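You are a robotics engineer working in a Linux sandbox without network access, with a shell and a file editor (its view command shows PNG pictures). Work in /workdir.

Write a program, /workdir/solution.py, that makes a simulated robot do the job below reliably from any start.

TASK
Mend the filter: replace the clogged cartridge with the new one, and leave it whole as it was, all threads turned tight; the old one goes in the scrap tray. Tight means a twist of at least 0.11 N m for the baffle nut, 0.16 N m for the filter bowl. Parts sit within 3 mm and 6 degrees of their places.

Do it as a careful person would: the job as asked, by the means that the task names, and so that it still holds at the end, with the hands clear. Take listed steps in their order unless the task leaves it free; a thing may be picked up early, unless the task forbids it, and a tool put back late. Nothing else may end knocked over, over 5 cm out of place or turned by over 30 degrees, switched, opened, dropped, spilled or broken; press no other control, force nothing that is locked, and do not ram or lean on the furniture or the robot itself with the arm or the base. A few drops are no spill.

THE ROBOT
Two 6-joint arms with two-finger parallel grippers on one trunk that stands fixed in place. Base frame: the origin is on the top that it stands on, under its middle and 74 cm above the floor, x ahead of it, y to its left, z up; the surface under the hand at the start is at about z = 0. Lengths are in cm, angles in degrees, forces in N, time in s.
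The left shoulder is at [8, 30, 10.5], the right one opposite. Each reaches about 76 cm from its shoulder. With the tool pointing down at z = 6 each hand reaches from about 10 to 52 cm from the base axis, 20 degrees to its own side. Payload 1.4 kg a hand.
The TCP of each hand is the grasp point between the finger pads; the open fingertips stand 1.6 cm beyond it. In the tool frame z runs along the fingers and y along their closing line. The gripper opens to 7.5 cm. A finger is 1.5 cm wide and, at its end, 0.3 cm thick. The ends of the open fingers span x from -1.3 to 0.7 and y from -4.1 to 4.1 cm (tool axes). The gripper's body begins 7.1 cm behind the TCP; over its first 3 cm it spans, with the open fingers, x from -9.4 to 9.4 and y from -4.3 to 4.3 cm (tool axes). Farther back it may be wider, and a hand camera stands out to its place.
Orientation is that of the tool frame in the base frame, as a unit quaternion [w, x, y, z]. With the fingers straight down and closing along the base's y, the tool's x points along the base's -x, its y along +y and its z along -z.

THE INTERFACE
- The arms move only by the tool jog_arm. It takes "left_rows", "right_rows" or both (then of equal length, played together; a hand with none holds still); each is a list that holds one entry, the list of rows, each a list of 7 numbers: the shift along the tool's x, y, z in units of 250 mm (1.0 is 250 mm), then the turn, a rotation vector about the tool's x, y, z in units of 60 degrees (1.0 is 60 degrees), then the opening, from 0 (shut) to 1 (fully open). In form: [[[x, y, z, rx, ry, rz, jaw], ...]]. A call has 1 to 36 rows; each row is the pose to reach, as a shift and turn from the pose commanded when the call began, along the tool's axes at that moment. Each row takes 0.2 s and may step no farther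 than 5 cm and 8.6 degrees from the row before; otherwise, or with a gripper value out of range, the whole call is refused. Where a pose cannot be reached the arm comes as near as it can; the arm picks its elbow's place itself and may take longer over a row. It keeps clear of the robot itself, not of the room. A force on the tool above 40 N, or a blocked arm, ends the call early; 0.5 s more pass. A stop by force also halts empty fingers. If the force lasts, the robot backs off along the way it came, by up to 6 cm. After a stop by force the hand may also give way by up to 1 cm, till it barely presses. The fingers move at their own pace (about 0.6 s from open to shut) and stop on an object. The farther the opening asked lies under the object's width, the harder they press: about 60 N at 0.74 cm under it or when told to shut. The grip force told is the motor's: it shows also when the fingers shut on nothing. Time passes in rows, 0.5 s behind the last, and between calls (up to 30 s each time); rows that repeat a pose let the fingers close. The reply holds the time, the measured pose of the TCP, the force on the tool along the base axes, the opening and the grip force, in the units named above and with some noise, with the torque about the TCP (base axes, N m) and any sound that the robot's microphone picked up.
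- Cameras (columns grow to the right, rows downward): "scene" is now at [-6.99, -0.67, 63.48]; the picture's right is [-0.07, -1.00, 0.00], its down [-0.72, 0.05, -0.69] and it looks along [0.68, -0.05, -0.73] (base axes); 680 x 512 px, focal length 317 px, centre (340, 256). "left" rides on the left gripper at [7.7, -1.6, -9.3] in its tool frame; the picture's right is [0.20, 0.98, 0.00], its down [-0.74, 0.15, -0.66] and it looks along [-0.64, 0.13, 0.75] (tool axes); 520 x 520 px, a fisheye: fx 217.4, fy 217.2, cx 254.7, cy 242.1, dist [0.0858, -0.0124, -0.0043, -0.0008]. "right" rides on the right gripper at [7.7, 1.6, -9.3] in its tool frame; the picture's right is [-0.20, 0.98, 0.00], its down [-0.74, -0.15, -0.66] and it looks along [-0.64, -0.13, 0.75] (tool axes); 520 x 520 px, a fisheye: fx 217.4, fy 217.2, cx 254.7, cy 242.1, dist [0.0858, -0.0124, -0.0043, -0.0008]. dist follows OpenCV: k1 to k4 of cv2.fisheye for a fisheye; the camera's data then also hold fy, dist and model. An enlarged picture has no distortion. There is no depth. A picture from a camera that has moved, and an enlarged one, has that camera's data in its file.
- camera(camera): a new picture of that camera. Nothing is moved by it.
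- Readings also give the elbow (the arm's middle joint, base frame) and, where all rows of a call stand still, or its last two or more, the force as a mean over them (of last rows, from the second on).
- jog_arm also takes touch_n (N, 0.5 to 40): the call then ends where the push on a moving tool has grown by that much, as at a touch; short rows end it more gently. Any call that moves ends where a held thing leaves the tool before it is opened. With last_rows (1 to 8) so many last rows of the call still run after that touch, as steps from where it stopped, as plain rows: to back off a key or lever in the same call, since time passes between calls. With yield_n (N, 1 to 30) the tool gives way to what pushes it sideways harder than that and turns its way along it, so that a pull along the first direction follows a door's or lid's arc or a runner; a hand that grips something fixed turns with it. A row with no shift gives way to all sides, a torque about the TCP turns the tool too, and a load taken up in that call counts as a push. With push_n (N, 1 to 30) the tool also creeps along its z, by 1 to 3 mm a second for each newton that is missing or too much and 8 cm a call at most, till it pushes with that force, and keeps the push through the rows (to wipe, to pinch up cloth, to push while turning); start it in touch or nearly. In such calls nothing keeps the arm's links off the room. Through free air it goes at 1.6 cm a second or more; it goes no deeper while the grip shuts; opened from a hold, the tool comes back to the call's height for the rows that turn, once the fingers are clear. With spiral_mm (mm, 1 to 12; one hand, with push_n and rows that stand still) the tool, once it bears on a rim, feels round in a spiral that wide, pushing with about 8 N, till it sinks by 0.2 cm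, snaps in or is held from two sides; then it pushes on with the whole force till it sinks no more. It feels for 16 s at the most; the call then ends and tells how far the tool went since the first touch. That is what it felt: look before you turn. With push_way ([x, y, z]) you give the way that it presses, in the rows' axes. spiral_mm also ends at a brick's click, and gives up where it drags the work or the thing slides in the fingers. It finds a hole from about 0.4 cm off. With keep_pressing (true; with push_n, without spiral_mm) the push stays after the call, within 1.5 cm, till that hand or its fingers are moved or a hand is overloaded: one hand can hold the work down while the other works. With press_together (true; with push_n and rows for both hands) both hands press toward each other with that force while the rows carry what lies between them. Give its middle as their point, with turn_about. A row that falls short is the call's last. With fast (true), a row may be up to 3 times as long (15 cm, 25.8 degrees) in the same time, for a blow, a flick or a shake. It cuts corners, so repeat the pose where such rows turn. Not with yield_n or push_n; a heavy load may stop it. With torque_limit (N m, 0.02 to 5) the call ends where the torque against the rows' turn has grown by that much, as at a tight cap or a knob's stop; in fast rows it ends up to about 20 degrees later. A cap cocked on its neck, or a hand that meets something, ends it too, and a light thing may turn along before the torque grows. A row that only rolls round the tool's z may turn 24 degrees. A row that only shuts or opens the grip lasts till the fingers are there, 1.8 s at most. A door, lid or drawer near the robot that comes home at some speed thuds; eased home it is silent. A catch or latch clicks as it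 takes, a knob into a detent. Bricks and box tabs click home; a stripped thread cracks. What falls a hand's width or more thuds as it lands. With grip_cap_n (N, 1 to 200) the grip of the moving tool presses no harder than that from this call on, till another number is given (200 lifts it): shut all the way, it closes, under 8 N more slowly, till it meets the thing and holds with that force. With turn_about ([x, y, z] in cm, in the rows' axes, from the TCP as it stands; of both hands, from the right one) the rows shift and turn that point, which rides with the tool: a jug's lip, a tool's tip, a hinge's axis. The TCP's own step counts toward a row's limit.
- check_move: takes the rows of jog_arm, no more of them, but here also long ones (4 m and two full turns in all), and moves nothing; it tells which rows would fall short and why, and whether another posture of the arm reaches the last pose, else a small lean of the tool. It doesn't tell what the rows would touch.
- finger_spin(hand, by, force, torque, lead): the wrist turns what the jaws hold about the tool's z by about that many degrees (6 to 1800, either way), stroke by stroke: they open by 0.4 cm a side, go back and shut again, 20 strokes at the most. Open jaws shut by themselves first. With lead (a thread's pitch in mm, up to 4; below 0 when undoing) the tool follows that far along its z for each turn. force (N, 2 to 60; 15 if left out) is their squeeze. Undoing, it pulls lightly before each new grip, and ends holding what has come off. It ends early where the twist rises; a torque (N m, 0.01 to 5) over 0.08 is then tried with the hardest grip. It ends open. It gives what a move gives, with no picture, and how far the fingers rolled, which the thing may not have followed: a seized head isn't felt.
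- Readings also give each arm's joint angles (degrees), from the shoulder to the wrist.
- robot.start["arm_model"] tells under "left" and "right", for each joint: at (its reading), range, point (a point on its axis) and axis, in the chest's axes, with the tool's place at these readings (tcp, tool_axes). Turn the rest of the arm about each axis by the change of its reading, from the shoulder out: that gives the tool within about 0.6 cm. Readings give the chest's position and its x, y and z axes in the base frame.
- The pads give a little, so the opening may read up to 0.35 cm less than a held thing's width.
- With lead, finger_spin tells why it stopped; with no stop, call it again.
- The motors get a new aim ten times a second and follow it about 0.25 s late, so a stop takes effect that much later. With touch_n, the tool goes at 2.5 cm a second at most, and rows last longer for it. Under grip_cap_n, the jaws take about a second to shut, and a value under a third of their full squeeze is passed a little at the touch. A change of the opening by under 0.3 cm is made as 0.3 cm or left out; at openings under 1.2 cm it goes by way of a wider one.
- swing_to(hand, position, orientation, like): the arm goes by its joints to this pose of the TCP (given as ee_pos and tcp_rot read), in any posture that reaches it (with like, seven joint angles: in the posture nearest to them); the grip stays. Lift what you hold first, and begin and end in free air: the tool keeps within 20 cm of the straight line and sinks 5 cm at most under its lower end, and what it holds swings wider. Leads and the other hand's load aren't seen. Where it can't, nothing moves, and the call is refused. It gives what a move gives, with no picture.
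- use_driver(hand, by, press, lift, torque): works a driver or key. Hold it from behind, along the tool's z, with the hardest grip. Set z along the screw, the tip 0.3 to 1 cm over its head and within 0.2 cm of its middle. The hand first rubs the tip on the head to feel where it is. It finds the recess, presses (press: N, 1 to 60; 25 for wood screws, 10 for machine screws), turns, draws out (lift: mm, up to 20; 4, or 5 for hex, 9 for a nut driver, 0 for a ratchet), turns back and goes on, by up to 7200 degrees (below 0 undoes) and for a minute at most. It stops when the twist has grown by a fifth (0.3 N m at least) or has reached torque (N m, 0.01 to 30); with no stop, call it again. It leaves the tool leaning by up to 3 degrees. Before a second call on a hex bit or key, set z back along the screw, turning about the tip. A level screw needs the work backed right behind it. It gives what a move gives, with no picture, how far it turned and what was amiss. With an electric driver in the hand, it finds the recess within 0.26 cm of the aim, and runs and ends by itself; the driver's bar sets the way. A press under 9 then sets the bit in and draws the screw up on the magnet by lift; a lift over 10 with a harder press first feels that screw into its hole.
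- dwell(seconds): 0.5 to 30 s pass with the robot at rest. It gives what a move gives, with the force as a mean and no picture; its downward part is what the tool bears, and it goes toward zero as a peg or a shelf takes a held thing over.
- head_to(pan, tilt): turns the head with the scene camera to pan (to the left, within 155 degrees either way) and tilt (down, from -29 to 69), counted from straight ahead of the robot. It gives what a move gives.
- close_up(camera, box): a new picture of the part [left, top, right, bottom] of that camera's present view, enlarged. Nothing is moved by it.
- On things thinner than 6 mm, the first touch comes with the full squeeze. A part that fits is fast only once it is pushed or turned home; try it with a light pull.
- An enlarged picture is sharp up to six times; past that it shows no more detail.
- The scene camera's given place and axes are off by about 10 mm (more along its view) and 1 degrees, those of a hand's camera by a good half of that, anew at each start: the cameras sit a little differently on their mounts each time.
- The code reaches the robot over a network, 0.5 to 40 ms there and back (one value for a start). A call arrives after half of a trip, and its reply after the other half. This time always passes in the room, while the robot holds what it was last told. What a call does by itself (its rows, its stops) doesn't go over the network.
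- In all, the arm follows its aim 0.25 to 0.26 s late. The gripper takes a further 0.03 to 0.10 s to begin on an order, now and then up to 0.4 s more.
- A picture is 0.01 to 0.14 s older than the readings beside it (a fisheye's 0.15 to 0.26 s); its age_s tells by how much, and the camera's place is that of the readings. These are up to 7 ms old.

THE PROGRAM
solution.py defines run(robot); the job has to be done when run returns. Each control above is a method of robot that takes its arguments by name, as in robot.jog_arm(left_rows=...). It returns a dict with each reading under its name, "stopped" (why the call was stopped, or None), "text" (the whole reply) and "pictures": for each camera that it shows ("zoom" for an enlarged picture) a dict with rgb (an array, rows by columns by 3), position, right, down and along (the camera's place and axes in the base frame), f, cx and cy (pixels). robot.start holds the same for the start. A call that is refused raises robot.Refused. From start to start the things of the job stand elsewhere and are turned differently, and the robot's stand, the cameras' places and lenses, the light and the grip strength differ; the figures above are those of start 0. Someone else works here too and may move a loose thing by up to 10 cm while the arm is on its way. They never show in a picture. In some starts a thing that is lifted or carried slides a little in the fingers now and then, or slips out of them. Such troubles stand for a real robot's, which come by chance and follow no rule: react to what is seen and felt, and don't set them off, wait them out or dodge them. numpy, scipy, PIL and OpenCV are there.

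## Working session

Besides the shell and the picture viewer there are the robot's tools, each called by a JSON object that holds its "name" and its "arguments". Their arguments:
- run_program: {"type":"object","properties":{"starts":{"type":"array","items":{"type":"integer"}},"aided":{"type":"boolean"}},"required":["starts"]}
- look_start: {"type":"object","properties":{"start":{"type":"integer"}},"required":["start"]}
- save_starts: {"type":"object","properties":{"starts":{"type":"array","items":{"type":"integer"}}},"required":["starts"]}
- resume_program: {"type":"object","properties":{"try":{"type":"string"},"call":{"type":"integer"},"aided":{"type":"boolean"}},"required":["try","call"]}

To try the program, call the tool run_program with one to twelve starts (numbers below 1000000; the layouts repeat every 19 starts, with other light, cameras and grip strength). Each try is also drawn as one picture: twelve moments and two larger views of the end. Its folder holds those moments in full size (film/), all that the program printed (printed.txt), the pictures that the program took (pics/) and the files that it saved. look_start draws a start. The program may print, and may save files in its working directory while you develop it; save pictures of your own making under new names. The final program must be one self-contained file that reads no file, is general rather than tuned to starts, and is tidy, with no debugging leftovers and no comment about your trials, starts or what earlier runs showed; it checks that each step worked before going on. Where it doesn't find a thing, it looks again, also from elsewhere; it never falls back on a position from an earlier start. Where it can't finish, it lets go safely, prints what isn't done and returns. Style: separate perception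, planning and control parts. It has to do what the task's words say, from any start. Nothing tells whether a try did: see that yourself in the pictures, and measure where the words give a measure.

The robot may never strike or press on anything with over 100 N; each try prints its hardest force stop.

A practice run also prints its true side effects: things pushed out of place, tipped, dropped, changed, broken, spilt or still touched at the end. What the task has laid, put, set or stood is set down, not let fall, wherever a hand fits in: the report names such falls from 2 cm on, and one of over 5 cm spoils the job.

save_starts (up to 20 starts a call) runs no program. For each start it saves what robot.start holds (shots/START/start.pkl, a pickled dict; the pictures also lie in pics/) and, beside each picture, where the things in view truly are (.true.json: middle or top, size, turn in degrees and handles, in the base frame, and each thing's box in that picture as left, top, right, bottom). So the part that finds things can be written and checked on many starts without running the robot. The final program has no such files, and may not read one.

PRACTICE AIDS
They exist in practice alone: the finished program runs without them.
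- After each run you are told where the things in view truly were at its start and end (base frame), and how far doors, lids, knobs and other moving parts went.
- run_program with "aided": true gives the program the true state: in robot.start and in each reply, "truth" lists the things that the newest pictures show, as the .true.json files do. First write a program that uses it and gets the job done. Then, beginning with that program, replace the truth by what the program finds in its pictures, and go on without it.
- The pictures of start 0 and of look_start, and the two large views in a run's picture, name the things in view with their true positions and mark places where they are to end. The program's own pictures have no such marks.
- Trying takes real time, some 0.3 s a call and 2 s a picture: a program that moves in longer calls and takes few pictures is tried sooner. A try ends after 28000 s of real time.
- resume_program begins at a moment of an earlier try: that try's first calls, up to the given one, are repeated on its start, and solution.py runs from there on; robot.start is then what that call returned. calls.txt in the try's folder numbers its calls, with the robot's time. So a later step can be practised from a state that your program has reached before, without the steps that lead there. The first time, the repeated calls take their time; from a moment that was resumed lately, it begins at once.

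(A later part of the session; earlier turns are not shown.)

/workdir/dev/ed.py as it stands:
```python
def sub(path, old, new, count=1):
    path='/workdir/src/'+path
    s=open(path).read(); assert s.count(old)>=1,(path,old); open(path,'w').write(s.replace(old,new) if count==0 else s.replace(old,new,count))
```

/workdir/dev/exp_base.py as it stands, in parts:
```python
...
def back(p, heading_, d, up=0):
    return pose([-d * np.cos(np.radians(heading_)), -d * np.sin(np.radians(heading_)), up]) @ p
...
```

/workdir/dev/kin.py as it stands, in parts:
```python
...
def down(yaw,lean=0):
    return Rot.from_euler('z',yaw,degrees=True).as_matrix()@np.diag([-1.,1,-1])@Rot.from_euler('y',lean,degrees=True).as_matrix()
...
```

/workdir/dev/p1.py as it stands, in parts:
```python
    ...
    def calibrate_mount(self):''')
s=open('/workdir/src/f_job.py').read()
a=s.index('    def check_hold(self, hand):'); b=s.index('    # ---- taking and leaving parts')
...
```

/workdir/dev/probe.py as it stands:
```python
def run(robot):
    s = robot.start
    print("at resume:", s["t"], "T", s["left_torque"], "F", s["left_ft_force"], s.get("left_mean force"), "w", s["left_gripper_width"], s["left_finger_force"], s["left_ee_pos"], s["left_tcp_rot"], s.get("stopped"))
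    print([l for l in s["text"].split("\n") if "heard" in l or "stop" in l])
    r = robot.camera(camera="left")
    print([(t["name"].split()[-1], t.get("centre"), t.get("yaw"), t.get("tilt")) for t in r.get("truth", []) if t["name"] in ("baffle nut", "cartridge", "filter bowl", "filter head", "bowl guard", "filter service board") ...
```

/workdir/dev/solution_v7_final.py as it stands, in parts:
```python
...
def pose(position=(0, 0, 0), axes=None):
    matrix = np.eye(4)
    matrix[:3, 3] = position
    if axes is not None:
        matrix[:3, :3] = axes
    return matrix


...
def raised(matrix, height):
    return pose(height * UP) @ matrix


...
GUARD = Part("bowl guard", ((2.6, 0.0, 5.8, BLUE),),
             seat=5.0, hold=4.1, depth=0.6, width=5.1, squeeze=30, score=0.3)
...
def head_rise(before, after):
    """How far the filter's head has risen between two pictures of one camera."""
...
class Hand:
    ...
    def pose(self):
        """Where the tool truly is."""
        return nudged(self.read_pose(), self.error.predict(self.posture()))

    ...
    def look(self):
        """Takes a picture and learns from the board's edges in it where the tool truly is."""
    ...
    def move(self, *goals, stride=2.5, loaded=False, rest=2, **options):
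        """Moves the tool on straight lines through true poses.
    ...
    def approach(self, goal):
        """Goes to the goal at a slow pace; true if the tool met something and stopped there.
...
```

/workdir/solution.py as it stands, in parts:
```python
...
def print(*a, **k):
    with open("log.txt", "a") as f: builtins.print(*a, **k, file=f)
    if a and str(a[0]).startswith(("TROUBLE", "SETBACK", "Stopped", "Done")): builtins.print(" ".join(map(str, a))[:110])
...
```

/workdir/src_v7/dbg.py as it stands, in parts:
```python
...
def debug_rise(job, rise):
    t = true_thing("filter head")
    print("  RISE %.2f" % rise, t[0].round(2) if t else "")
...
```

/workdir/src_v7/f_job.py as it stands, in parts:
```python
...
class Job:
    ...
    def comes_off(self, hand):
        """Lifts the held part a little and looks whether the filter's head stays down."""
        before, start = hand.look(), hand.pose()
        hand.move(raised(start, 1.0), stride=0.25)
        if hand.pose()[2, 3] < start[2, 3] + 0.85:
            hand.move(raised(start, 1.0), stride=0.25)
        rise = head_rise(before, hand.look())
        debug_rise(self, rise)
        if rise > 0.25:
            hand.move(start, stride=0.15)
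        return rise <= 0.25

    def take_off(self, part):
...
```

{"name": "run_program", "arguments": {"starts": [148,88,106,107,108,109], "aided": true}}

```text
start 148: the program ran to its end; ended at 842 s after 736 calls; force stops 0; side effects: none; picture: runs/067_start148/film.png
truly, at the start (base frame, cm): cartridge middle [36.1, 15.0, 2.5], turned 38.0 degrees; baffle nut middle [34.0, 4.0, 9.0], turned -90.0 degrees; filter bowl middle [34.0, 4.0, 9.0], turned -90.0 degrees; bowl guard middle [34.0, 4.0, 7.9], turned -90.0 degrees; clogged cartridge middle [34.0, 4.0, 6.6], turned -90.0 degrees; scrap tray top [38.5, -13.5, 1.2], turned -90.0 degrees; scrap tray middle [38.5, -13.5, 2.2], turned -90.0 degrees; yellow cloth middle [26.6, -43.0, 1.7], its own corners [[36.7, -40.4, 0.8], [34.6, -48.5, 0.1], [21.4, -46.5, 0.1], [21.7, -32.9, 0.1]], 29% lying open; grey t-shirt middle [30.7, 51.7, 4.4], its own corners (two of the hem, then the upper outer ends) [[31.6, 42.3, 0.4], [28.8, 52.7, 0.2], [43.6, 43.6, 1.2], [24.8, 44.8, 0.1]], the middle of its top edge [34.0, 62.7, 0.4], 12% lying open; filter head middle [34.0, 4.0, 5.2], turned -90.0 degrees; filter service board middle [34.0, 4.0, 1.0], turned -90.0 degrees; filter leaflet middle [58.6, 1.4, 13.3], turned -94.0 degrees
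truly, at the end (base frame, cm): cartridge middle [36.1, 15.0, 2.5], turned 38.0 degrees; baffle nut middle [34.1, 3.9, 9.0], turned -90.0 degrees; filter bowl middle [34.1, 3.9, 9.0], turned -90.0 degrees; bowl guard middle [34.0, 3.9, 8.0], turned -126.0 degrees; clogged cartridge middle [34.1, 3.9, 6.6], turned -90.0 degrees; scrap tray top [38.5, -13.5, 1.2], turned -90.0 degrees; filter head middle [34.1, 3.9, 5.2], turned -90.0 degrees; filter service board middle [34.0, 4.0, 1.0], turned -90.0 degrees; yellow cloth middle [26.6, -43.0, 1.7], its own corners [[36.7, -40.4, 0.8], [34.6, -48.5, 0.1], [21.4, -46.5, 0.1], [21.7, -32.9, 0.1]], 29% lying open; scrap tray middle [38.5, -13.5, 2.2], turned -90.0 degrees; filter leaflet middle [58.6, 1.4, 13.3], turned -94.0 degrees

start 88: the program ran to its end; ended at 866 s after 736 calls; force stops 0; side effects: none; picture: runs/067_start88/film.png
truly, at the start (base frame, cm): cartridge middle [29.0, 6.7, 2.5], turned -6.0 degrees; baffle nut middle [34.0, 14.0, 9.0], turned -90.0 degrees; filter bowl middle [34.0, 14.0, 9.0], turned -90.0 degrees; bowl guard middle [34.0, 14.0, 7.9], turned -90.0 degrees; clogged cartridge middle [34.0, 14.0, 6.6], turned -90.0 degrees; scrap tray top [38.5, -3.5, 1.2], turned -90.0 degrees; yellow cloth middle [26.6, -33.0, 1.7], its own corners [[36.7, -30.4, 0.8], [34.6, -38.5, 0.1], [21.4, -36.5, 0.1], [21.7, -22.9, 0.1]], 29% lying open; filter head middle [34.0, 14.0, 5.2], turned -90.0 degrees; filter service board middle [34.0, 14.0, 1.0], turned -90.0 degrees; filter leaflet middle [59.9, 19.2, 13.3], turned -96.0 degrees; scrap tray middle [38.5, -3.5, 2.2], turned -90.0 degrees; grey t-shirt middle [30.7, 61.7, 4.4], its own corners (two of the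 hem, then the upper outer ends) [[31.6, 52.3, 0.4], [28.8, 62.7, 0.2], [43.6, 53.6, 1.2], [24.8, 54.8, 0.1]], the middle of its top edge [34.0, 72.7, 0.4], 12% lying open
truly, at the end (base frame, cm): cartridge middle [29.0, 6.7, 2.5], turned -6.0 degrees; baffle nut middle [34.1, 14.0, 9.0], turned -90.0 degrees; filter bowl middle [34.1, 14.0, 9.0], turned -90.0 degrees; bowl guard middle [34.1, 14.0, 8.0], turned -129.0 degrees; clogged cartridge middle [34.1, 14.0, 6.6], turned -90.0 degrees; scrap tray top [38.5, -3.5, 1.2], turned -90.0 degrees; filter head middle [34.1, 14.0, 5.2], turned -90.0 degrees; filter service board middle [34.0, 14.0, 1.0], turned -90.0 degrees; yellow cloth middle [26.6, -33.0, 1.7], its own corners [[36.7, -30.4, 0.8], [34.6, -38.5, 0.1], [21.4, -36.5, 0.1], [21.7, -22.9, 0.1]], 29% lying open; scrap tray middle [38.5, -3.5, 2.2], turned -90.0 degrees; filter leaflet middle [59.9, 19.2, 13.3], turned -96.0 degrees

start 106: the program ran to its end; ended at 833 s after 736 calls; force stops 0; side effects: none; picture: runs/067_start106/film.png
truly, at the start (base frame, cm): cartridge middle [32.4, 10.7, 2.5], turned -63.0 degrees; baffle nut middle [29.0, -1.0, 9.0], turned -90.0 degrees; filter bowl middle [29.0, -1.0, 9.0], turned -90.0 degrees; bowl guard middle [29.0, -1.0, 7.9], turned -90.0 degrees; scrap tray top [33.5, -18.5, 1.2], turned -90.0 degrees; scrap tray middle [33.5, -18.5, 2.2], turned -90.0 degrees; grey t-shirt middle [25.7, 46.7, 4.4], its own corners (two of the hem, then the upper outer ends) [[26.6, 37.3, 0.4], [23.8, 47.7, 0.2], [38.6, 38.6, 1.2], [19.8, 39.8, 0.1]], the middle of its top edge [29.0, 57.7, 0.4], 12% lying open; yellow cloth middle [21.6, -48.0, 1.7], its own corners [[31.7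, -45.4, 0.8], [29.6, -53.5, 0.1], [16.4, -51.5, 0.1], [16.7, -37.9, 0.1]], 29% lying open; filter leaflet middle [54.5, -0.9, 13.3], turned -82.0 degrees; filter head middle [29.0, -1.0, 5.2], turned -90.0 degrees; filter service board middle [29.0, -1.0, 1.0], turned -90.0 degrees
truly, at the end (base frame, cm): cartridge middle [32.4, 10.7, 2.5], turned -63.0 degrees; baffle nut middle [29.0, -1.0, 9.0], turned -89.0 degrees; filter bowl middle [29.0, -1.0, 9.0], turned -88.0 degrees; bowl guard middle [29.0, -1.0, 8.0], turned -113.0 degrees; clogged cartridge middle [29.0, -1.0, 6.6], turned -90.0 degrees; scrap tray top [33.5, -18.5, 1.2], turned -90.0 degrees; filter head middle [29.0, -1.0, 5.2], turned -90.0 degrees; filter service board middle [29.0, -1.0, 1.0], turned -90.0 degrees; scrap tray middle [33.5, -18.5, 2.2], turned -90.0 degrees; yellow cloth middle [21.6, -48.0, 1.7], its own corners [[31.7, -45.4, 0.8], [29.6, -53.5, 0.1], [16.4, -51.5, 0.1], [16.7, -37.9, 0.1]], 29% lying open; filter leaflet middle [54.5, -0.9, 13.3], turned -82.0 degrees

start 107: the program ran to its end; ended at 800 s after 703 calls; force stops 0; side effects: none; picture: runs/067_start107/film.png
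truly, at the start (base frame, cm): cartridge middle [29.0, 6.7, 2.5], turned -6.0 degrees; baffle nut middle [34.0, 14.0, 9.0], turned -90.0 degrees; filter bowl middle [34.0, 14.0, 9.0], turned -90.0 degrees; bowl guard middle [34.0, 14.0, 7.9], turned -90.0 degrees; clogged cartridge middle [34.0, 14.0, 6.6], turned -90.0 degrees; scrap tray top [38.5, -3.5, 1.2], turned -90.0 degrees; yellow cloth middle [26.6, -33.0, 1.7], its own corners [[36.7, -30.4, 0.8], [34.6, -38.5, 0.1], [21.4, -36.5, 0.1], [21.7, -22.9, 0.1]], 29% lying open; filter head middle [34.0, 14.0, 5.2], turned -90.0 degrees; filter service board middle [34.0, 14.0, 1.0], turned -90.0 degrees; filter leaflet middle [59.9, 19.2, 13.3], turned -96.0 degrees; scrap tray middle [38.5, -3.5, 2.2], turned -90.0 degrees; grey t-shirt middle [30.7, 61.7, 4.4], its own corners (two of the hem, then the upper outer ends) [[31.6, 52.3, 0.4], [28.8, 62.7, 0.2], [43.6, 53.6, 1.2], [24.8, 54.8, 0.1]], the middle of its top edge [34.0, 72.7, 0.4], 12% lying open
truly, at the end (base frame, cm): cartridge middle [29.0, 6.7, 2.5], turned -6.0 degrees; baffle nut middle [34.0, 14.0, 9.0], turned -90.0 degrees; filter bowl middle [34.0, 14.0, 9.0], turned -81.0 degrees; bowl guard middle [34.1, 14.0, 8.0], turned -60.0 degrees; clogged cartridge middle [34.0, 14.0, 6.6], turned -90.0 degrees; scrap tray top [38.5, -3.5, 1.2], turned -90.0 degrees; filter head middle [34.0, 14.0, 5.2], turned -90.0 degrees; filter service board middle [34.0, 14.0, 1.0], turned -90.0 degrees; yellow cloth middle [26.6, -33.0, 1.7], its own corners [[36.7, -30.4, 0.8], [34.6, -38.5, 0.1], [21.4, -36.5, 0.1], [21.7, -22.9, 0.1]], 29% lying open; scrap tray middle [38.5, -3.5, 2.2], turned -90.0 degrees; filter leaflet middle [59.9,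 19.2, 13.3], turned -96.0 degrees

start 108: the program ran to its end; ended at 837 s after 732 calls; force stops 0; side effects: none; picture: runs/067_start108/film.png
truly, at the start (base frame, cm): cartridge middle [33.3, 21.4, 2.5], turned 28.0 degrees; baffle nut middle [34.0, 14.0, 9.0], turned -90.0 degrees; filter bowl middle [34.0, 14.0, 9.0], turned -90.0 degrees; bowl guard middle [34.0, 14.0, 7.9], turned -90.0 degrees; clogged cartridge middle [34.0, 14.0, 6.6], turned -90.0 degrees; scrap tray top [38.5, -3.5, 1.2], turned -90.0 degrees; yellow cloth middle [26.6, -33.0, 1.7], its own corners [[36.7, -30.4, 0.8], [34.6, -38.5, 0.1], [21.4, -36.5, 0.1], [21.7, -22.9, 0.1]], 29% lying open; filter head middle [34.0, 14.0, 5.2], turned -90.0 degrees; filter service board middle [34.0, 14.0, 1.0], turned -90.0 degrees; scrap tray middle [38.5, -3.5, 2.2], turned -90.0 degrees; filter leaflet middle [61.6, 4.3, 13.3], turned -91.0 degrees; grey t-shirt middle [30.7, 61.7, 4.4], its own corners (two of the hem, then the upper outer ends) [[31.6, 52.3, 0.4], [28.8, 62.7, 0.2], [43.6, 53.6, 1.2], [24.8, 54.8, 0.1]], the middle of its top edge [34.0, 72.7, 0.4], 12% lying open
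truly, at the end (base frame, cm): cartridge middle [33.3, 21.4, 2.5], turned 28.0 degrees; baffle nut middle [34.0, 14.0, 9.0], turned -90.0 degrees; filter bowl middle [34.0, 14.0, 9.0], turned -89.0 degrees; bowl guard middle [34.0, 14.0, 8.0], turned -112.0 degrees; clogged cartridge middle [34.0, 14.0, 6.6], turned -90.0 degrees; scrap tray top [38.5, -3.5, 1.2], turned -90.0 degrees; filter head middle [34.0, 14.0, 5.2], turned -90.0 degrees; filter service board middle [34.0, 14.0, 1.0], turned -90.0 degrees; yellow cloth middle [26.6, -33.0, 1.7], its own corners [[36.7, -30.4, 0.8], [34.6, -38.5, 0.1], [21.4, -36.5, 0.1], [21.7, -22.9, 0.1]], 29% lying open; scrap tray middle [38.5, -3.5, 2.2], turned -90.0 degrees; filter leaflet middle [61.6, 4.3, 13.3], turned -91.0 degrees

start 109: the program ran to its end; ended at 821 s after 709 calls; force stops 0; side effects: none; picture: runs/067_start109/film.png
truly, at the start (base frame, cm): cartridge middle [43.5, 7.4, 2.5], turned 138.0 degrees; baffle nut middle [34.0, 9.0, 9.0], turned -90.0 degrees; filter bowl middle [34.0, 9.0, 9.0], turned -90.0 degrees; bowl guard middle [34.0, 9.0, 7.9], turned -90.0 degrees; clogged cartridge middle [34.0, 9.0, 6.6], turned -90.0 degrees; scrap tray top [38.5, -8.5, 1.2], turned -90.0 degrees; yellow cloth middle [26.6, -38.0, 1.7], its own corners [[36.7, -35.4, 0.8], [34.6, -43.5, 0.1], [21.4, -41.5, 0.1], [21.7, -27.9, 0.1]], 29% lying open; filter head middle [34.0, 9.0, 5.2], turned -90.0 degrees; scrap tray middle [38.5, -8.5, 2.2], turned -90.0 degrees; filter service board middle [34.0, 9.0, 1.0], turned -90.0 degrees; filter leaflet middle [59.4, 10.3, 13.3], turned -90.0 degrees; grey t-shirt middle [30.7, 56.7, 4.4], its own corners (two of the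 hem, then the upper outer ends) [[31.6, 47.3, 0.4], [28.8, 57.7, 0.2], [43.6, 48.6, 1.2], [24.8, 49.8, 0.1]], the middle of its top edge [34.0, 67.7, 0.4], 12% lying open
truly, at the end (base frame, cm): cartridge middle [43.5, 7.4, 2.5], turned 138.0 degrees; baffle nut middle [34.0, 9.0, 9.0], turned -90.0 degrees; filter bowl middle [34.0, 9.0, 9.0], turned -90.0 degrees; bowl guard middle [34.0, 9.0, 8.0], turned -92.0 degrees; clogged cartridge middle [34.0, 9.0, 6.6], turned -90.0 degrees; scrap tray top [38.5, -8.5, 1.2], turned -90.0 degrees; filter head middle [34.0, 9.0, 5.2], turned -90.0 degrees; filter service board middle [34.0, 9.0, 1.0], turned -90.0 degrees; yellow cloth middle [26.6, -38.0, 1.7], its own corners [[36.7, -35.4, 0.8], [34.6, -43.5, 0.1], [21.4, -41.5, 0.1], [21.7, -27.9, 0.1]], 29% lying open; scrap tray middle [38.5, -8.5, 2.2], turned -90.0 degrees; filter leaflet middle [59.4, 10.3, 13.3], turned -90.0 degrees
```

```bash
cd /workdir; cp dev/solution_v7_final.py solution.py; for d in runs/067*; do echo "== $d free $(grep -c ^free $d/x.txt)"; grep -v ^free $d/x.txt | cut -c1-170; done; cat runs/067*/x.txt | grep ^free | python3 -c "
import sys,re,numpy as np
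a=np.array([[tuple(map(float,p.split('/'))) for p in re.findall(r'-?[\d.]+/-?[\d.na]+',l)] for l in sys.stdin])
e=a[...,0]-a[...,1]
print(a.shape,'max meas',a[...,0].max(0),'min',a[...,0].min(0),'sd',np.nanstd(e,0).round(3),'true max',np.nanmax(a[...,1],0))"
```

```text
== runs/067_start106 free 20
WEDGE 0 0.3 25 -0.02/0.0 -0.02/0.0 -0.02/0.0 0.03/0.0 0.08/0.0 -0.07/0.0 0.25/0.0 | head 0.0 t1 guard 5.1 t1 [ 0.3 -0.1]
   back head 0.0 t0 guard 4.3 t0 [ 0.1 -0.1] F 1.6
   approach False head 0.0 t0 guard 0.3 t2 [ 0.1 -0.1] F 1.3
   released head 0.0 t0 guard 0.1 t0 [0. 0.] ['pop']
WEDGE 6 0.3 -129 0.08/0.0 -0.05/0.0 0.33/0.6 | head 0.6 t4 guard 2.1 t0 [-0.5  0.3]
   back head 0.2 t4 guard 1.7 t0 [-0.5  0.2] F -1.6
   approach False head 0.0 t0 guard 0.2 t2 [0. 0.] F 1.7
   released head 0.0 t0 guard 0.1 t0 [0.  0.1] ['pop']
WEDGE 8 0.7 -5 -0.05/0.0 0.08/0.0 0.20/0.0 0.15/0.1 0.40/0.1 | head 0.2 t4 guard 3.5 t0 [ 0.3 -0.6]
   back head 0.1 t2 guard 3.0 t1 [ 0.1 -0.4] F 1.6
   approach False head 0.0 t1 guard 0.2 t2 [ 0.1 -0.2] F 1.7
   released head 0.0 t0 guard 0.1 t0 [0. 0.] ['pop']
WEDGE 20 0.7 20 -0.02/0.0 -0.02/0.0 0.18/0.0 0.33/0.1 | head 0.1 t2 guard 3.0 t1 [ 0.4 -0.3]
   back head 0.0 t1 guard 2.2 t1 [ 0.3 -0.1] F 1.6
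   approach False head 0.0 t0 guard 0.1 t0 [ 0.1 -0.1] F 1.5
   released head 0.0 t0 guard 0.1 t0 [0.1 0. ] ['pop']
== runs/067_start107 free 18
WEDGE 1 0.5 -139 0.00/0.0 -0.12/0.1 0.83/0.9 | head 1.0 t3 guard 2.3 t1 [-0.4  0.1]
   back head 0.5 t3 guard 1.7 t1 [-0.4  0.1] F -2.2
   approach True head 0.0 t2 guard 1.3 t2 [-0.2  0. ] F 4.6
   twist False head 0.0 t0 guard 0.3 t2 [0. 0.] F 1.1
   released head 0.0 t0 guard 0.1 t0 [0. 0.] ['pop']
WEDGE 5 0.7 49 0.00/0.0 0.15/0.0 0.08/0.0 0.43/0.1 | head 0.1 t4 guard 2.9 t1 [0.6 0.2]
   back head 0.1 t3 guard 2.2 t0 [0.5 0.1] F 1.1
   approach False head 0.0 t0 guard 0.1 t0 [0.1 0.1] F 2.9
   released head 0.0 t0 guard 0.1 t0 [0. 0.] ['pop']
   blocked head 0.0 t0 guard 0.1 t0 [0.1 0. ]
WEDGE 7 0.5 29 0.00/0.0 0.00/0.0 0.10/0.0 0.08/0.0 0.45/0.1 | head 0.1 t4 guard 3.6 t0 [0.6 0. ]
   back head 0.1 t3 guard 3.1 t0 [0.5 0.1] F 0.6
   approach False head 0.0 t0 guard 0.1 t1 [0.1 0. ] F 3.8
   released head 0.0 t0 guard 0.1 t0 [0. 0.] ['pop']
WEDGE 20 0.7 -138 0.00/0.0 -0.02/0.0 -0.15/0.1 0.00/0.1 0.38/0.4 | head 0.6 t3 guard 3.6 t0 [-0.6  0. ]
   back head 0.2 t3 guard 3.2 t0 [-0.5  0. ] F -0.9
   approach False head 0.0 t1 guard 0.4 t1 [-0.2 -0.1] F 1.8
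   released head 0.0 t0 guard 0.1 t0 [ 0.  -0.1] ['pop']
WEDGE 22 0.5 86 -0.02/0.0 0.00/0.0 0.13/0.0 0.35/0.1 | head 0.1 t3 guard 3.0 t1 [0.3 0.4]
   back head 0.0 t1 guard 2.4 t1 [0.1 0.3] F 1.9
   approach False head 0.0 t0 guard 0.2 t1 [0.1 0.1] F 1.0
   released head 0.0 t0 guard 0.1 t0 [0. 0.] ['pop']
WEDGE 23 0.7 119 0.00/0.0 0.03/0.0 0.03/0.0 0.03/0.1 0.23/0.3 0.60/0.7 | head 1.1 t4 guard 4.4 t0 [0.  0.7]
   back head 0.4 t4 guard 3.7 t0 [0.  0.7] F -0.8
   approach False head 0.0 t0 guard 0.3 t1 [0.  0.1] F 0.7
   released head 0.0 t0 guard 0.1 t0 [0.1 0. ] ['pop']
== runs/067_start108 free 18
WEDGE 2 0.7 30 0.00/0.0 0.10/0.0 0.18/0.0 0.40/0.1 | head 0.1 t4 guard 3.0 t1 [0.7 0.1]
   back head 0.1 t3 guard 2.1 t1 [0.5 0.1] F 1.4
   approach True head 0.0 t0 guard 1.4 t1 [0.1 0.1] F 4.8
   twist False head 0.0 t0 guard 0.1 t0 [0.  0.1] F 2.3
   released head 0.0 t0 guard 0.1 t0 [0. 0.] ['pop']
WEDGE 11 0.7 -148 0.00/0.0 -0.02/0.0 -0.10/0.1 0.30/0.4 | head 0.5 t4 guard 2.8 t1 [-0.6  0.2]
   back head 0.2 t4 guard 2.5 t1 [-0.6  0.2] F -0.9
   approach False head 0.0 t1 guard 0.2 t2 [-0.1  0. ] F 2.5
   released head 0.0 t0 guard 0.1 t0 [0. 0.] ['pop']
WEDGE 13 0.5 15 0.00/0.0 0.03/0.0 0.05/0.0 0.43/0.1 | head 0.1 t3 guard 2.8 t0 [ 0.5 -0.1]
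   back head 0.0 t1 guard 2.3 t0 [ 0.3 -0.1] F 0.6
   approach False head 0.0 t0 guard 0.1 t1 [ 0.1 -0.1] F 1.9
   released head 0.0 t0 guard 0.1 t0 [0. 0.] ['pop']
WEDGE 17 0.7 -156 0.00/0.0 -0.02/0.0 -0.10/0.1 -0.07/0.0 0.40/0.6 | head 0.7 t5 guard 3.5 t1 [-0.7  0.2]
   back head 0.1 t5 guard 3.1 t1 [-0.7  0.1] F 1.0
   approach False head 0.0 t0 guard 0.2 t1 [-0.1  0. ] F 1.1
   released head 0.0 t0 guard 0.1 t0 [ 0.  -0.1] ['pop']
WEDGE 19 0.5 29 0.00/0.0 0.00/0.0 0.13/0.0 0.28/0.1 | head 0.1 t3 guard 2.8 t0 [0.4 0. ]
   back head 0.0 t2 guard 2.3 t0 [0.3 0.1] F 1.6
   approach False head 0.0 t0 guard 0.1 t1 [0.1 0. ] F 1.4
   released head 0.0 t0 guard 0.1 t0 [0. 0.] ['pop']
WEDGE 23 0.7 161 0.00/0.0 0.05/0.0 0.00/0.1 -0.07/0.1 0.65/0.8 | head 1.0 t5 guard 3.6 t1 [-0.5  0.6]
   back head 0.1 t3 guard 3.3 t3 [-0.3  0.5] F 1.7
   approach False head 0.0 t1 guard 0.2 t3 [-0.2  0.2] F 3.8
   released head 0.0 t0 guard 0.1 t0 [0. 0.] ['pop']
== runs/067_start109 free 17
WEDGE 0 0.3 -91 0.00/0.0 0.00/0.0 -0.05/0.1 0.63/0.8 | head 0.9 t3 guard 3.0 t0 [-0.4 -0.1]
   back head 0.0 t0 guard 2.7 t1 [ 0.  -0.1] F 2.0
   approach False head 0.0 t0 guard 0.2 t1 [0.1 0. ] F 1.5
   released head 0.0 t0 guard 0.1 t0 [0. 0.] ['pop']
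WEDGE 2 0.7 -166 0.00/0.0 -0.05/0.3 0.68/0.7 | head 1.0 t4 guard 2.2 t0 [-0.6  0.3]
   back head 0.6 t4 guard 1.7 t1 [-0.5  0.3] F -2.6
   approach False head 0.0 t0 guard 0.4 t1 [-0.1  0. ] F 0.6
   released head 0.0 t0 guard 0.1 t0 [0. 0.] ['pop']
WEDGE 5 0.7 156 0.00/0.0 0.00/0.0 0.03/0.1 -0.10/0.1 0.50/0.6 | head 0.8 t5 guard 3.5 t1 [-0.4  0.7]
   back head 0.2 t5 guard 3.0 t2 [-0.4  0.7] F -1.4
   approach False head 0.0 t1 guard 0.2 t2 [0.  0.2] F 1.1
   released head 0.0 t0 guard 0.1 t0 [0.  0.1] ['pop']
WEDGE 8 0.7 -30 -0.02/0.0 0.03/0.0 0.13/0.0 0.03/0.1 0.30/0.1 | head 0.2 t4 guard 3.6 t1 [ 0.4 -0.5]
   back head 0.1 t3 guard 2.9 t1 [ 0.2 -0.5] F 1.8
   approach False head 0.0 t1 guard 0.2 t1 [ 0.2 -0.1] F 2.5
   released head 0.0 t0 guard 0.1 t0 [0. 0.] ['pop']
WEDGE 11 0.7 53 0.00/0.0 0.15/0.0 0.28/0.1 | head 0.1 t3 guard 2.3 t1 [0.4 0.1]
   back head 0.0 t1 guard 1.7 t1 [0.2 0. ] F 1.4
   approach False head 0.0 t0 guard 0.1 t0 [0.1 0. ] F 4.5
   released head 0.0 t0 guard 0.1 t0 [0.1 0.1] ['pop']
WEDGE 14 0.7 75 0.00/0.0 0.10/0.0 0.30/0.2 | head 0.2 t3 guard 2.1 t1 [0.4 0.4]
   back head 0.0 t1 guard 1.8 t1 [0.3 0.2] F 1.9
   approach False head 0.0 t0 guard 0.1 t1 [0.1 0.1] F -0.5
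   released head 0.0 t0 guard 0.1 t0 [0.1 0. ] ['pop']
WEDGE 20 0.7 -27 0.00/0.0 0.03/0.0 0.10/0.0 0.43/0.2 | head 0.2 t4 guard 2.8 t0 [ 0.3 -0.5]
   back head 0.0 t2 guard 2.2 t1 [ 0.1 -0.4] F 1.6
   approach False head 0.0 t0 guard 0.2 t1 [ 0.1 -0.1] F 3.4
   released head 0.0 t0 guard 0.1 t0 [0. 0.] ['pop']
== runs/067_start148 free 18
WEDGE 1 0.5 -0 -0.02/0.0 0.00/0.0 0.08/0.0 0.03/0.0 0.03/0.0 0.45/0.2 | head 0.2 t3 guard 4.5 t0 [ 0.5 -0.4]
   back head 0.0 t1 guard 3.6 t1 [ 0.2 -0.2] F 1.5
   approach False head 0.0 t0 guard 0.2 t0 [ 0.1 -0.1] F 1.2
   released head 0.0 t0 guard 0.1 t0 [0. 0.] ['pop']
WEDGE 2 0.7 67 -0.02/0.0 0.05/0.0 0.15/0.0 0.25/0.1 | head 0.1 t4 guard 2.8 t0 [0.6 0.1]
   back head 0.1 t3 guard 2.5 t1 [0.5 0.1] F 2.2
   approach False head 0.0 t0 guard 0.1 t0 [0.1 0. ] F 3.1
   released head 0.0 t0 guard 0.1 t0 [0.1 0. ] ['pop']
WEDGE 5 0.7 132 -0.02/0.0 -0.02/0.0 -0.10/0.0 -0.12/0.1 0.25/0.5 | head 0.6 t6 guard 3.5 t1 [0. 1.]
   back head 0.2 t6 guard 3.1 t1 [0.  0.9] F 0.1
   approach True head 0.0 t0 guard 2.6 t2 [0.  0.1] F 5.2
   twist True head 0.0 t0 guard 2.1 t1 [0.  0.1] F 4.5
   released head 0.0 t0 guard 0.1 t0 [0. 0.] ['pop']
WEDGE 6 0.3 -32 -0.02/0.0 0.00/0.0 -0.02/0.0 0.48/0.5 | head 0.5 t1 guard 2.8 t1 [ 0.  -0.2]
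   back head 0.0 t0 guard 2.3 t0 [ 0.  -0.2] F 1.9
   approach True head 0.0 t0 guard 2.3 t0 [ 0.  -0.1] F 4.8
   twist False head 0.0 t0 guard 0.2 t1 [-0.1  0.1] F 0.5
   released head 0.0 t0 guard 0.1 t0 [0. 0.] ['pop']
WEDGE 8 0.7 -14 0.03/0.0 0.00/0.0 0.10/0.0 0.25/0.1 | head 0.1 t2 guard 2.8 t0 [ 0.3 -0.3]
   back head 0.0 t1 guard 2.3 t1 [ 0.2 -0.3] F 1.4
   approach False head 0.0 t0 guard 0.1 t0 [ 0.1 -0.1] F 3.3
   released head 0.0 t0 guard 0.1 t0 [0. 0.] ['pop']
WEDGE 17 0.7 110 -0.02/0.0 -0.02/0.0 -0.05/0.1 0.08/0.1 -0.02/0.0 0.40/0.4 | head 0.6 t5 guard 4.2 t0 [0.2 0.7]
   back head 0.2 t4 guard 3.8 t0 [0.2 0.6] F 0.1
   approach False head 0.0 t0 guard 0.4 t0 [0.1 0.1] F 0.7
   released head 0.0 t0 guard 0.1 t0 [0.1 0. ] ['pop']
== runs/067_start88 free 17
WEDGE 4 0.5 -6 -0.05/0.0 0.05/0.0 0.15/0.0 0.03/0.0 0.00/0.0 0.08/0.0 0.23/0.2 0.33/0.1 | head 0.3 t5 guard 5.8 t1 [ 0.8 -0.5]
   back head 0.1 t2 guard 5.1 t1 [ 0.3 -0.3] F 1.1
   approach False head 0.0 t1 guard 0.2 t2 [ 0.2 -0.1] F 0.3
   released head 0.0 t0 guard 0.1 t0 [ 0.  -0.1] ['pop']
WEDGE 5 0.7 -22 0.03/0.0 0.00/0.0 0.15/0.0 0.18/0.1 0.28/0.1 | head 0.2 t4 guard 3.4 t1 [ 0.4 -0.5]
   back head 0.2 t4 guard 3.3 t1 [ 0.4 -0.5] F 1.5
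   approach False head 0.0 t1 guard 0.2 t2 [ 0.2 -0.1] F 1.3
   released head 0.0 t0 guard 0.1 t0 [ 0.  -0.1] ['pop']
   blocked head 0.0 t2 guard 0.2 t3 [0.3 0. ]
WEDGE 9 0.3 74 -0.02/0.0 0.00/0.0 0.03/0.0 0.05/0.0 0.23/0.1 0.75/0.6 | head 0.7 t6 guard 4.3 t1 [0.5 0.8]
   back head 0.2 t4 guard 3.7 t1 [0.3 0.5] F -2.0
   approach True head 0.0 t0 guard 3.3 t1 [0.1 0.1] F 4.8
   twist True head 0.0 t0 guard 0.6 t0 [0.1 0.1] F 4.0
   released head 0.0 t0 guard 0.1 t0 [0.  0.1] ['pop']
WEDGE 11 0.7 -38 0.00/0.0 0.08/0.0 0.05/0.0 0.10/0.1 0.30/0.1 | head 0.2 t4 guard 3.7 t1 [ 0.3 -0.6]
   back head 0.1 t3 guard 3.0 t1 [ 0.1 -0.4] F 1.6
   approach False head 0.0 t1 guard 0.2 t2 [ 0.2 -0.2] F 2.7
   released head 0.0 t0 guard 0.1 t0 [ 0.1 -0.1] ['pop']
WEDGE 14 0.7 -19 0.00/0.0 0.03/0.0 0.15/0.0 0.10/0.1 0.43/0.1 | head 0.2 t4 guard 3.4 t1 [ 0.5 -0.4]
   back head 0.2 t4 guard 3.1 t1 [ 0.5 -0.4] F 1.7
   approach True head 0.0 t1 guard 0.2 t2 [ 0.1 -0.1] F 4.9
   released head 0.0 t0 guard 0.1 t0 [0.1 0. ] ['pop']
WEDGE 16 0.5 57 -0.02/0.0 0.10/0.0 0.13/0.0 0.18/0.1 0.25/0.0 | head 0.1 t4 guard 3.6 t1 [0.6 0.2]
   back head 0.1 t3 guard 3.1 t1 [0.5 0.2] F 1.0
   approach False head 0.0 t0 guard 0.2 t1 [0.2 0.1] F 4.0
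   released head 0.0 t0 guard 0.1 t0 [0. 0.] ['pop']
WEDGE 22 0.5 -17 0.00/0.0 0.00/0.0 0.08/0.0 0.10/0.0 0.20/0.1 0.40/0.1 | head 0.2 t4 guard 4.5 t1 [ 0.5 -0.4]
   back head 0.0 t1 guard 3.6 t1 [ 0.1 -0.2] F 1.5
   approach False head 0.0 t0 guard 0.2 t1 [ 0.1 -0.1] F 1.1
   released head 0.0 t0 guard 0.1 t0 [ 0.  -0.1] ['pop']
(108, 8, 2) max meas [0.08 0.18 0.23 0.23 0.23 0.18 0.23 0.15] min [-0.12 -0.12 -0.22 -0.17 -0.1  -0.2  -0.15 -0.25] sd [0.025 0.04  0.086 0.084 0.073 0.077 0.06  0.074] true max [0.  0.  0.1 0.2 0.2 0.3 0.1 0.2]
```

```bash
cd /workdir/dev; python3 - <<'P'
from ed import sub
sub('f_job.py', '''        """Lifts the held part a little and looks whether the filter's head stays down."""
        before, start = hand.look(), hand.pose()
        hand.move(raised(start, 1.0), stride=0.25)
        if hand.pose()[2, 3] < start[2, 3] + 0.85:
            hand.move(raised(start, 1.0), stride=0.25)
        rise = head_rise(before, hand.look())
        debug_rise(self, rise)
        if rise > 0.25:
            hand.move(start, stride=0.15)
        return rise <= 0.25
''', '''        """Lifts the held part a little and looks whether the filter's head stays down; if not, sets it back.

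        The guard can wedge anywhere along the bowl, so it goes up all that way in steps that the socket is deeper than.
        """
        step, count = (0.7, 8) if hand.load is GUARD else (1.0, 1)
        view, start = hand.look(), hand.pose()
        for height in step * np.arange(1, count + 1):
            hand.move(raised(start, height), stride=0.25)
            if hand.pose()[2, 3] < start[2, 3] + height - 0.15 and count == 1:
                hand.move(raised(start, height), stride=0.25)
            before, view = view, hand.look()
            debug_rise(self, head_rise(before, view))
            if head_rise(before, view) > 0.25:
                hand.move(raised(start, height - step), stride=0.15)
                hand.approach(start)
                return False
        return True
''')
P
cd ..; grep -h "SEAT bowl guard" runs/*/log.txt | sed -E 's/.*above rest ([-0-9.]+).*/\1/' | awk '{b=($1<0.45)?"low":($1<5.4?"mid":"top"); c[b]++} END{for(k in c)print k,c[k]}'
for s in 143 145; do echo "== $s"; awk '{printf "%s:%s%s ", $1, $2, ($4=="camera"?"C":"")}' runs/058_start$s/calls.txt | tr ' ' '\n' | awk -F: '$2+0>860' | tr '\n' ' '; echo; done
```

```text
low 73
mid 21
top 36
== 143
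453:860.3 454:861.2 455:865.8 456:867.4 457:871.9 458:872.9 459:877.5 460:878.8 461:883.4 462:884.3 463:888.9 464:889.0C 465:890.3 466:891.4 467:892.6 468:893.7 469:895.0 470:899.6 471:900.6 472:905.1 473:906.5 474:911.1 475:912.0 476:916.6 477:918.2 478:922.8 479:923.7 480:928.3 481:929.6 482:934.2 483:935.1 484:939.7 485:941.0 486:945.6 487:946.6 488:951.2 489:952.5 490:956.0 491:957.1 492:958.2 493:959.4 494:960.5 495:961.7 496:962.8 497:964.0 498:965.1 499:966.2 500:967.4 501:968.3 502:969.7 503:969.7C 504:973.1 505:973.1C 506:974.9 507:974.9C 508:979.2 509:980.4 510:982.3 511:983.7 512:987.7 513:987.7C 514:989.7 515:989.7C 516:989.9C 517:991.4 518:992.5 519:993.7 520:994.8 521:995.8 522:997.4 523:998.9 524:1000.5 525:1003.2 526:1004.4 527:1005.5 528:1006.7 529:1007.6 530:1008.5 531:1009.7 532:1009.7C 533:1011.1 534:1012.2 535:1013.4 536:1014.5 537:1016.1 538:1019.6 539:1019.7C 540:1020.7 541:1025.3 542:1025.3C 543:1026.7 544:1028.2 545:1033.6 546:1034.5 547:1039.1 548:1040.6 549:1046.0 550:1047.0 551:1051.5 552:1053.1 553:1058.5 554:1059.4 555:1064.0 556:1065.5 557:1070.9 558:1072.3 559:1076.9 560:1078.4 561:1084.2 562:1085.1 563:1089.7 564:1091.2 565:1096.6 566:1097.6 567:1102.1 568:1102.2C 569:1103.5 570:1105.3 571:1110.3 572:1111.0 573:1115.6 574:1117.1 575:1122.5 576:1123.5 577:1128.0 578:1129.6 579:1132.8 580:1134.0 581:1135.1 582:1136.3 583:1137.4 584:1138.6 585:1139.7 586:1140.7 587:1143.0 588:1143.0C 589:1147.2 590:1147.2C 591:1148.9 592:1148.9C 593:1151.7 594:1152.8 595:1154.5 596:1155.9 597:1160.3 598:1160.3C 599:1162.1 600:1162.1C 601:1163.4 602:1164.6 603:1165.7 604:1166.8 605:1168.0 606:1169.5 607:1171.0 608:1172.6 609:1174.8 610:1176.3 611:1177.9 612:1179.4 613:1182.4 614:1183.9 615:1185.4 616:1187.0 617:1188.5 618:1190.1 619:1191.6 620:1193.2 621:1194.7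 622:1196.3 623:1197.5 624:1198.7 625:1199.8 626:1200.9 627:1202.0 628:1203.2 629:1204.3 630:1205.5 631:1209.4 632:1210.3 633:1212.5 634:1212.5C 635:1219.3 
== 145
440:860.4 441:864.9 442:866.4 443:871.0 444:872.4 445:876.9 446:878.4 447:883.0 448:883.9 449:888.5 450:890.0 451:893.0 452:894.1 453:895.2 454:896.4 455:897.5 456:898.6 457:899.7 458:900.8 459:902.0 460:903.1 461:904.2 462:905.3 463:906.2 464:907.5 465:907.5C 466:912.4 467:912.4C 468:914.1 469:914.1C 470:915.5 471:919.6 472:921.7 473:923.0 474:928.2 475:928.2C 476:930.4 477:930.4C 478:930.6C 479:932.0 480:933.2 481:936.3 482:937.4 483:938.5 484:939.4 485:940.4 486:941.5 487:941.5C 488:942.8 489:944.0 490:945.3 491:948.8 492:948.8C 493:949.8 494:954.4 495:954.4C 496:955.7 497:956.8 498:958.0 499:959.5 500:964.8 501:965.8 502:970.3 503:971.8 504:977.2 505:977.9 506:982.5 507:983.8 508:989.5 509:990.5 510:995.0 511:996.5 512:1001.9 513:1002.8 514:1007.4 515:1008.7 516:1014.8 517:1015.8 518:1020.3 519:1021.8 520:1026.4 521:1027.3 522:1031.9 523:1031.9C 524:1033.2 525:1034.7 526:1040.9 527:1041.8 528:1046.4 529:1047.7 530:1053.0 531:1054.0 532:1058.5 533:1060.0 534:1063.8 535:1064.9 536:1066.0 537:1067.2 538:1068.3 539:1069.4 540:1070.5 541:1071.6 542:1072.7 543:1073.8 544:1075.0 545:1076.1 546:1077.2 547:1078.3 548:1079.4 549:1080.5 550:1082.2 551:1083.3 552:1084.5 553:1086.1 554:1087.2 555:1088.3 556:1089.4 557:1090.5 558:1091.7 559:1092.8 560:1093.9 561:1095.0 562:1095.9 563:1098.2 564:1098.2C 565:1102.1 566:1102.1C 567:1103.8 568:1103.8C 569:1106.5 570:1107.6 571:1109.3 572:1110.6 573:1114.8 574:1114.9C 575:1116.8 576:1116.8C 577:1118.1 578:1119.2 579:1123.8 580:1125.3 581:1126.8 582:1128.3 583:1129.8 584:1131.3 585:1132.9 586:1134.4 587:1135.9 588:1137.4 589:1139.0 590:1140.5 591:1141.7 592:1142.8 593:1143.9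 594:1145.0 595:1146.1 596:1147.2 597:1150.2 598:1151.1 599:1153.2 600:1153.2C 601:1158.3 
```

```bash
cd /workdir; for f in runs/*/log.txt; do x=$(grep -h "SEAT bowl guard" $f | sed -E 's/.*above rest ([-0-9.]+).*/\1/' | awk '$1>=0.45 && $1<5.4' | tr '\n' ' '); [ -n "$x" ] && echo "$f $x"; done; cp dev/probe.py solution.py
```

```text
runs/034_start23/log.txt 0.79 0.72 0.70 0.71 0.74 0.74 0.75 1.07 0.79 1.03 0.73 0.75 0.95 0.68 0.71 0.74 0.71 1.07 1.21 1.17 0.74 
```

{"name": "resume_program", "arguments": {"try": "058_start145", "call": 462, "aided": true}}

```text
start 145: the program ran to its end; ended at 905 s after 1 calls; force stops 0; side effects: filter baffle is still touched; picture: runs/068_start145/film.png
truly, at the start (base frame, cm): cartridge middle [29.0, 6.7, 2.5], turned -6.0 degrees; baffle nut middle [34.0, 14.0, 9.0], turned -90.0 degrees; filter bowl middle [34.0, 14.0, 9.0], turned -90.0 degrees; bowl guard middle [34.0, 14.0, 7.9], turned -90.0 degrees; clogged cartridge middle [34.0, 14.0, 6.6], turned -90.0 degrees; scrap tray top [38.5, -3.5, 1.2], turned -90.0 degrees; yellow cloth middle [26.6, -33.0, 1.7], its own corners [[36.7, -30.4, 0.8], [34.6, -38.5, 0.1], [21.4, -36.5, 0.1], [21.7, -22.9, 0.1]], 29% lying open; filter head middle [34.0, 14.0, 5.2], turned -90.0 degrees; filter service board middle [34.0, 14.0, 1.0], turned -90.0 degrees; filter leaflet middle [59.9, 19.2, 13.3], turned -96.0 degrees; scrap tray middle [38.5, -3.5, 2.2], turned -90.0 degrees; grey t-shirt middle [30.7, 61.7, 4.4], its own corners (two of the hem, then the upper outer ends) [[31.6, 52.3, 0.4], [28.8, 62.7, 0.2], [43.6, 53.6, 1.2], [24.8, 54.8, 0.1]], the middle of its top edge [34.0, 72.7, 0.4], 12% lying open
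truly, at the end (base frame, cm): cartridge middle [34.0, 14.0, 6.6], turned 52.0 degrees; baffle nut middle [34.0, 14.0, 9.0], turned 115.0 degrees; filter bowl middle [40.5, 34.9, 5.5], turned 123.0 degrees; bowl guard middle [31.6, 26.4, 3.7], turned -64.0 degrees; clogged cartridge middle [38.5, -3.6, 2.9], turned -55.0 degrees; scrap tray top [38.5, -3.5, 1.2], turned -90.0 degrees; filter head middle [34.0, 14.0, 5.2], turned -91.0 degrees; filter service board middle [34.0, 14.0, 1.0], turned -90.0 degrees; scrap tray middle [38.5, -3.5, 2.2], turned -90.0 degrees; yellow cloth middle [26.6, -33.0, 1.7], its own corners [[36.7, -30.4, 0.8], [34.6, -38.5, 0.1], [21.4, -36.5, 0.1], [21.7, -22.9, 0.1]], 29% lying open; filter leaflet middle [59.9, 19.2, 13.3], turned -96.0 degrees
at resume: 905.3 T [0.05, -0.02, 0.4] F [0.0, -1.5, 1.2] [-0.83, -0.79, 0.85] w 2.34 41.0 [34.05, 13.94, 10.7] [0.162, 0.438, 0.882, -0.067] None
[]
[('cartridge', [34.0, 14.0, 6.6], 52.0, 0), ('nut', [34.0, 14.0, 9.0], 115.0, 0), ('bowl', [40.5, 34.9, 5.5], 123.0, 0), ('guard', [31.6, 26.4, 3.7], -64.0, 0), ('head', [34.0, 14.0, 5.2], -91.0, 0), ('board', [34.0, 14.0, 1.0], -90.0, 0)]
```

{"name": "resume_program", "arguments": {"try": "058_start145", "call": 561, "aided": true}}

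```text
start 145: the program ran to its end; ended at 1095 s after 1 calls; force stops 0; side effects: filter bowl is still touched; picture: runs/069_start145/film.png
truly, at the start (base frame, cm): cartridge middle [29.0, 6.7, 2.5], turned -6.0 degrees; baffle nut middle [34.0, 14.0, 9.0], turned -90.0 degrees; filter bowl middle [34.0, 14.0, 9.0], turned -90.0 degrees; bowl guard middle [34.0, 14.0, 7.9], turned -90.0 degrees; clogged cartridge middle [34.0, 14.0, 6.6], turned -90.0 degrees; scrap tray top [38.5, -3.5, 1.2], turned -90.0 degrees; yellow cloth middle [26.6, -33.0, 1.7], its own corners [[36.7, -30.4, 0.8], [34.6, -38.5, 0.1], [21.4, -36.5, 0.1], [21.7, -22.9, 0.1]], 29% lying open; filter head middle [34.0, 14.0, 5.2], turned -90.0 degrees; filter service board middle [34.0, 14.0, 1.0], turned -90.0 degrees; filter leaflet middle [59.9, 19.2, 13.3], turned -96.0 degrees; scrap tray middle [38.5, -3.5, 2.2], turned -90.0 degrees; grey t-shirt middle [30.7, 61.7, 4.4], its own corners (two of the hem, then the upper outer ends) [[31.6, 52.3, 0.4], [28.8, 62.7, 0.2], [43.6, 53.6, 1.2], [24.8, 54.8, 0.1]], the middle of its top edge [34.0, 72.7, 0.4], 12% lying open
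truly, at the end (base frame, cm): cartridge middle [34.0, 14.0, 6.6], turned 52.0 degrees; baffle nut middle [34.0, 14.0, 9.1], turned 115.0 degrees; filter bowl middle [34.0, 14.0, 9.0], turned 84.0 degrees; bowl guard middle [31.6, 26.4, 3.7], turned -64.0 degrees; clogged cartridge middle [38.5, -3.6, 2.9], turned -55.0 degrees; scrap tray top [38.5, -3.5, 1.2], turned -90.0 degrees; filter head middle [34.0, 14.0, 5.2], turned -91.0 degrees; filter service board middle [34.0, 14.0, 1.0], turned -90.0 degrees; scrap tray middle [38.5, -3.5, 2.2], turned -90.0 degrees; yellow cloth middle [26.6, -33.0, 1.7], its own corners [[36.7, -30.4, 0.8], [34.6, -38.5, 0.1], [21.4, -36.5, 0.1], [21.7, -22.9, 0.1]], 29% lying open; filter leaflet middle [59.9, 19.2, 13.3], turned -96.0 degrees
at resume: 1095.0 T [-0.06, -0.09, 0.47] F [-1.9, -0.7, 0.0] [-2.09, -0.19, -0.1] w 4.19 23.0 [34.37, 13.47, 8.68] [0.172, 0.418, 0.889, -0.065] None
[]
[('cartridge', [34.0, 14.0, 6.6], 52.0, 0), ('nut', [34.0, 14.0, 9.1], 115.0, 0), ('bowl', [34.0, 14.0, 9.0], 84.0, 0), ('guard', [31.6, 26.4, 3.7], -64.0, 0), ('head', [34.0, 14.0, 5.2], -91.0, 0), ('board', [34.0, 14.0, 1.0], -90.0, 0)]
```

{"name": "resume_program", "arguments": {"try": "058_start143", "call": 585, "aided": true}}

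```text
start 143: the program ran to its end; ended at 1140 s after 1 calls; force stops 0; side effects: filter bowl is still touched; picture: runs/070_start143/film.png
truly, at the start (base frame, cm): cartridge middle [31.1, 16.1, 2.5], turned 132.0 degrees; baffle nut middle [34.0, -1.0, 9.0], turned -90.0 degrees; filter bowl middle [34.0, -1.0, 9.0], turned -90.0 degrees; bowl guard middle [34.0, -1.0, 7.9], turned -90.0 degrees; scrap tray top [38.5, -18.5, 1.2], turned -90.0 degrees; scrap tray middle [38.5, -18.5, 2.2], turned -90.0 degrees; grey t-shirt middle [30.7, 46.7, 4.4], its own corners (two of the hem, then the upper outer ends) [[31.6, 37.3, 0.4], [28.8, 47.7, 0.2], [43.6, 38.6, 1.2], [24.8, 39.8, 0.1]], the middle of its top edge [34.0, 57.7, 0.4], 12% lying open; yellow cloth middle [26.6, -48.0, 1.7], its own corners [[36.7, -45.4, 0.8], [34.6, -53.5, 0.1], [21.4, -51.5, 0.1], [21.7, -37.9, 0.1]], 29% lying open; filter leaflet middle [57.0, 6.3, 13.3], turned -92.0 degrees; filter head middle [34.0, -1.0, 5.2], turned -90.0 degrees; filter service board middle [34.0, -1.0, 1.0], turned -90.0 degrees
truly, at the end (base frame, cm): cartridge middle [34.0, -1.0, 6.6], turned 110.0 degrees; baffle nut middle [34.0, -1.0, 9.1], turned 73.0 degrees; filter bowl middle [34.0, -1.0, 9.0], turned 151.0 degrees; bowl guard middle [40.4, 11.1, 3.7], turned -69.0 degrees; clogged cartridge middle [38.3, -18.5, 2.9], turned -133.0 degrees; scrap tray top [38.5, -18.5, 1.2], turned -90.0 degrees; filter head middle [34.0, -1.0, 5.2], turned -91.0 degrees; filter service board middle [34.0, -1.0, 1.0], turned -90.0 degrees; scrap tray middle [38.5, -18.5, 2.2], turned -90.0 degrees; filter leaflet middle [57.0, 6.3, 13.3], turned -92.0 degrees; yellow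 cloth middle [26.6, -48.0, 1.7], its own corners [[36.7, -45.4, 0.8], [34.6, -53.5, 0.1], [21.4, -51.5, 0.1], [21.7, -37.9, 0.1]], 29% lying open
at resume: 1139.7 T [-0.03, 0.06, 0.25] F [0.4, -2.0, 0.5] [0.25, -0.59, -0.35] w 4.26 21.3 [33.66, -1.49, 8.81] [0.169, 0.393, 0.9, -0.088] None
[]
[('cartridge', [34.0, -1.0, 6.6], 110.0, 0), ('nut', [34.0, -1.0, 9.1], 73.0, 0), ('bowl', [34.0, -1.0, 9.0], 151.0, 0), ('guard', [40.4, 11.1, 3.7], -69.0, 0), ('head', [34.0, -1.0, 5.2], -91.0, 0), ('board', [34.0, -1.0, 1.0], -90.0, 0)]
```

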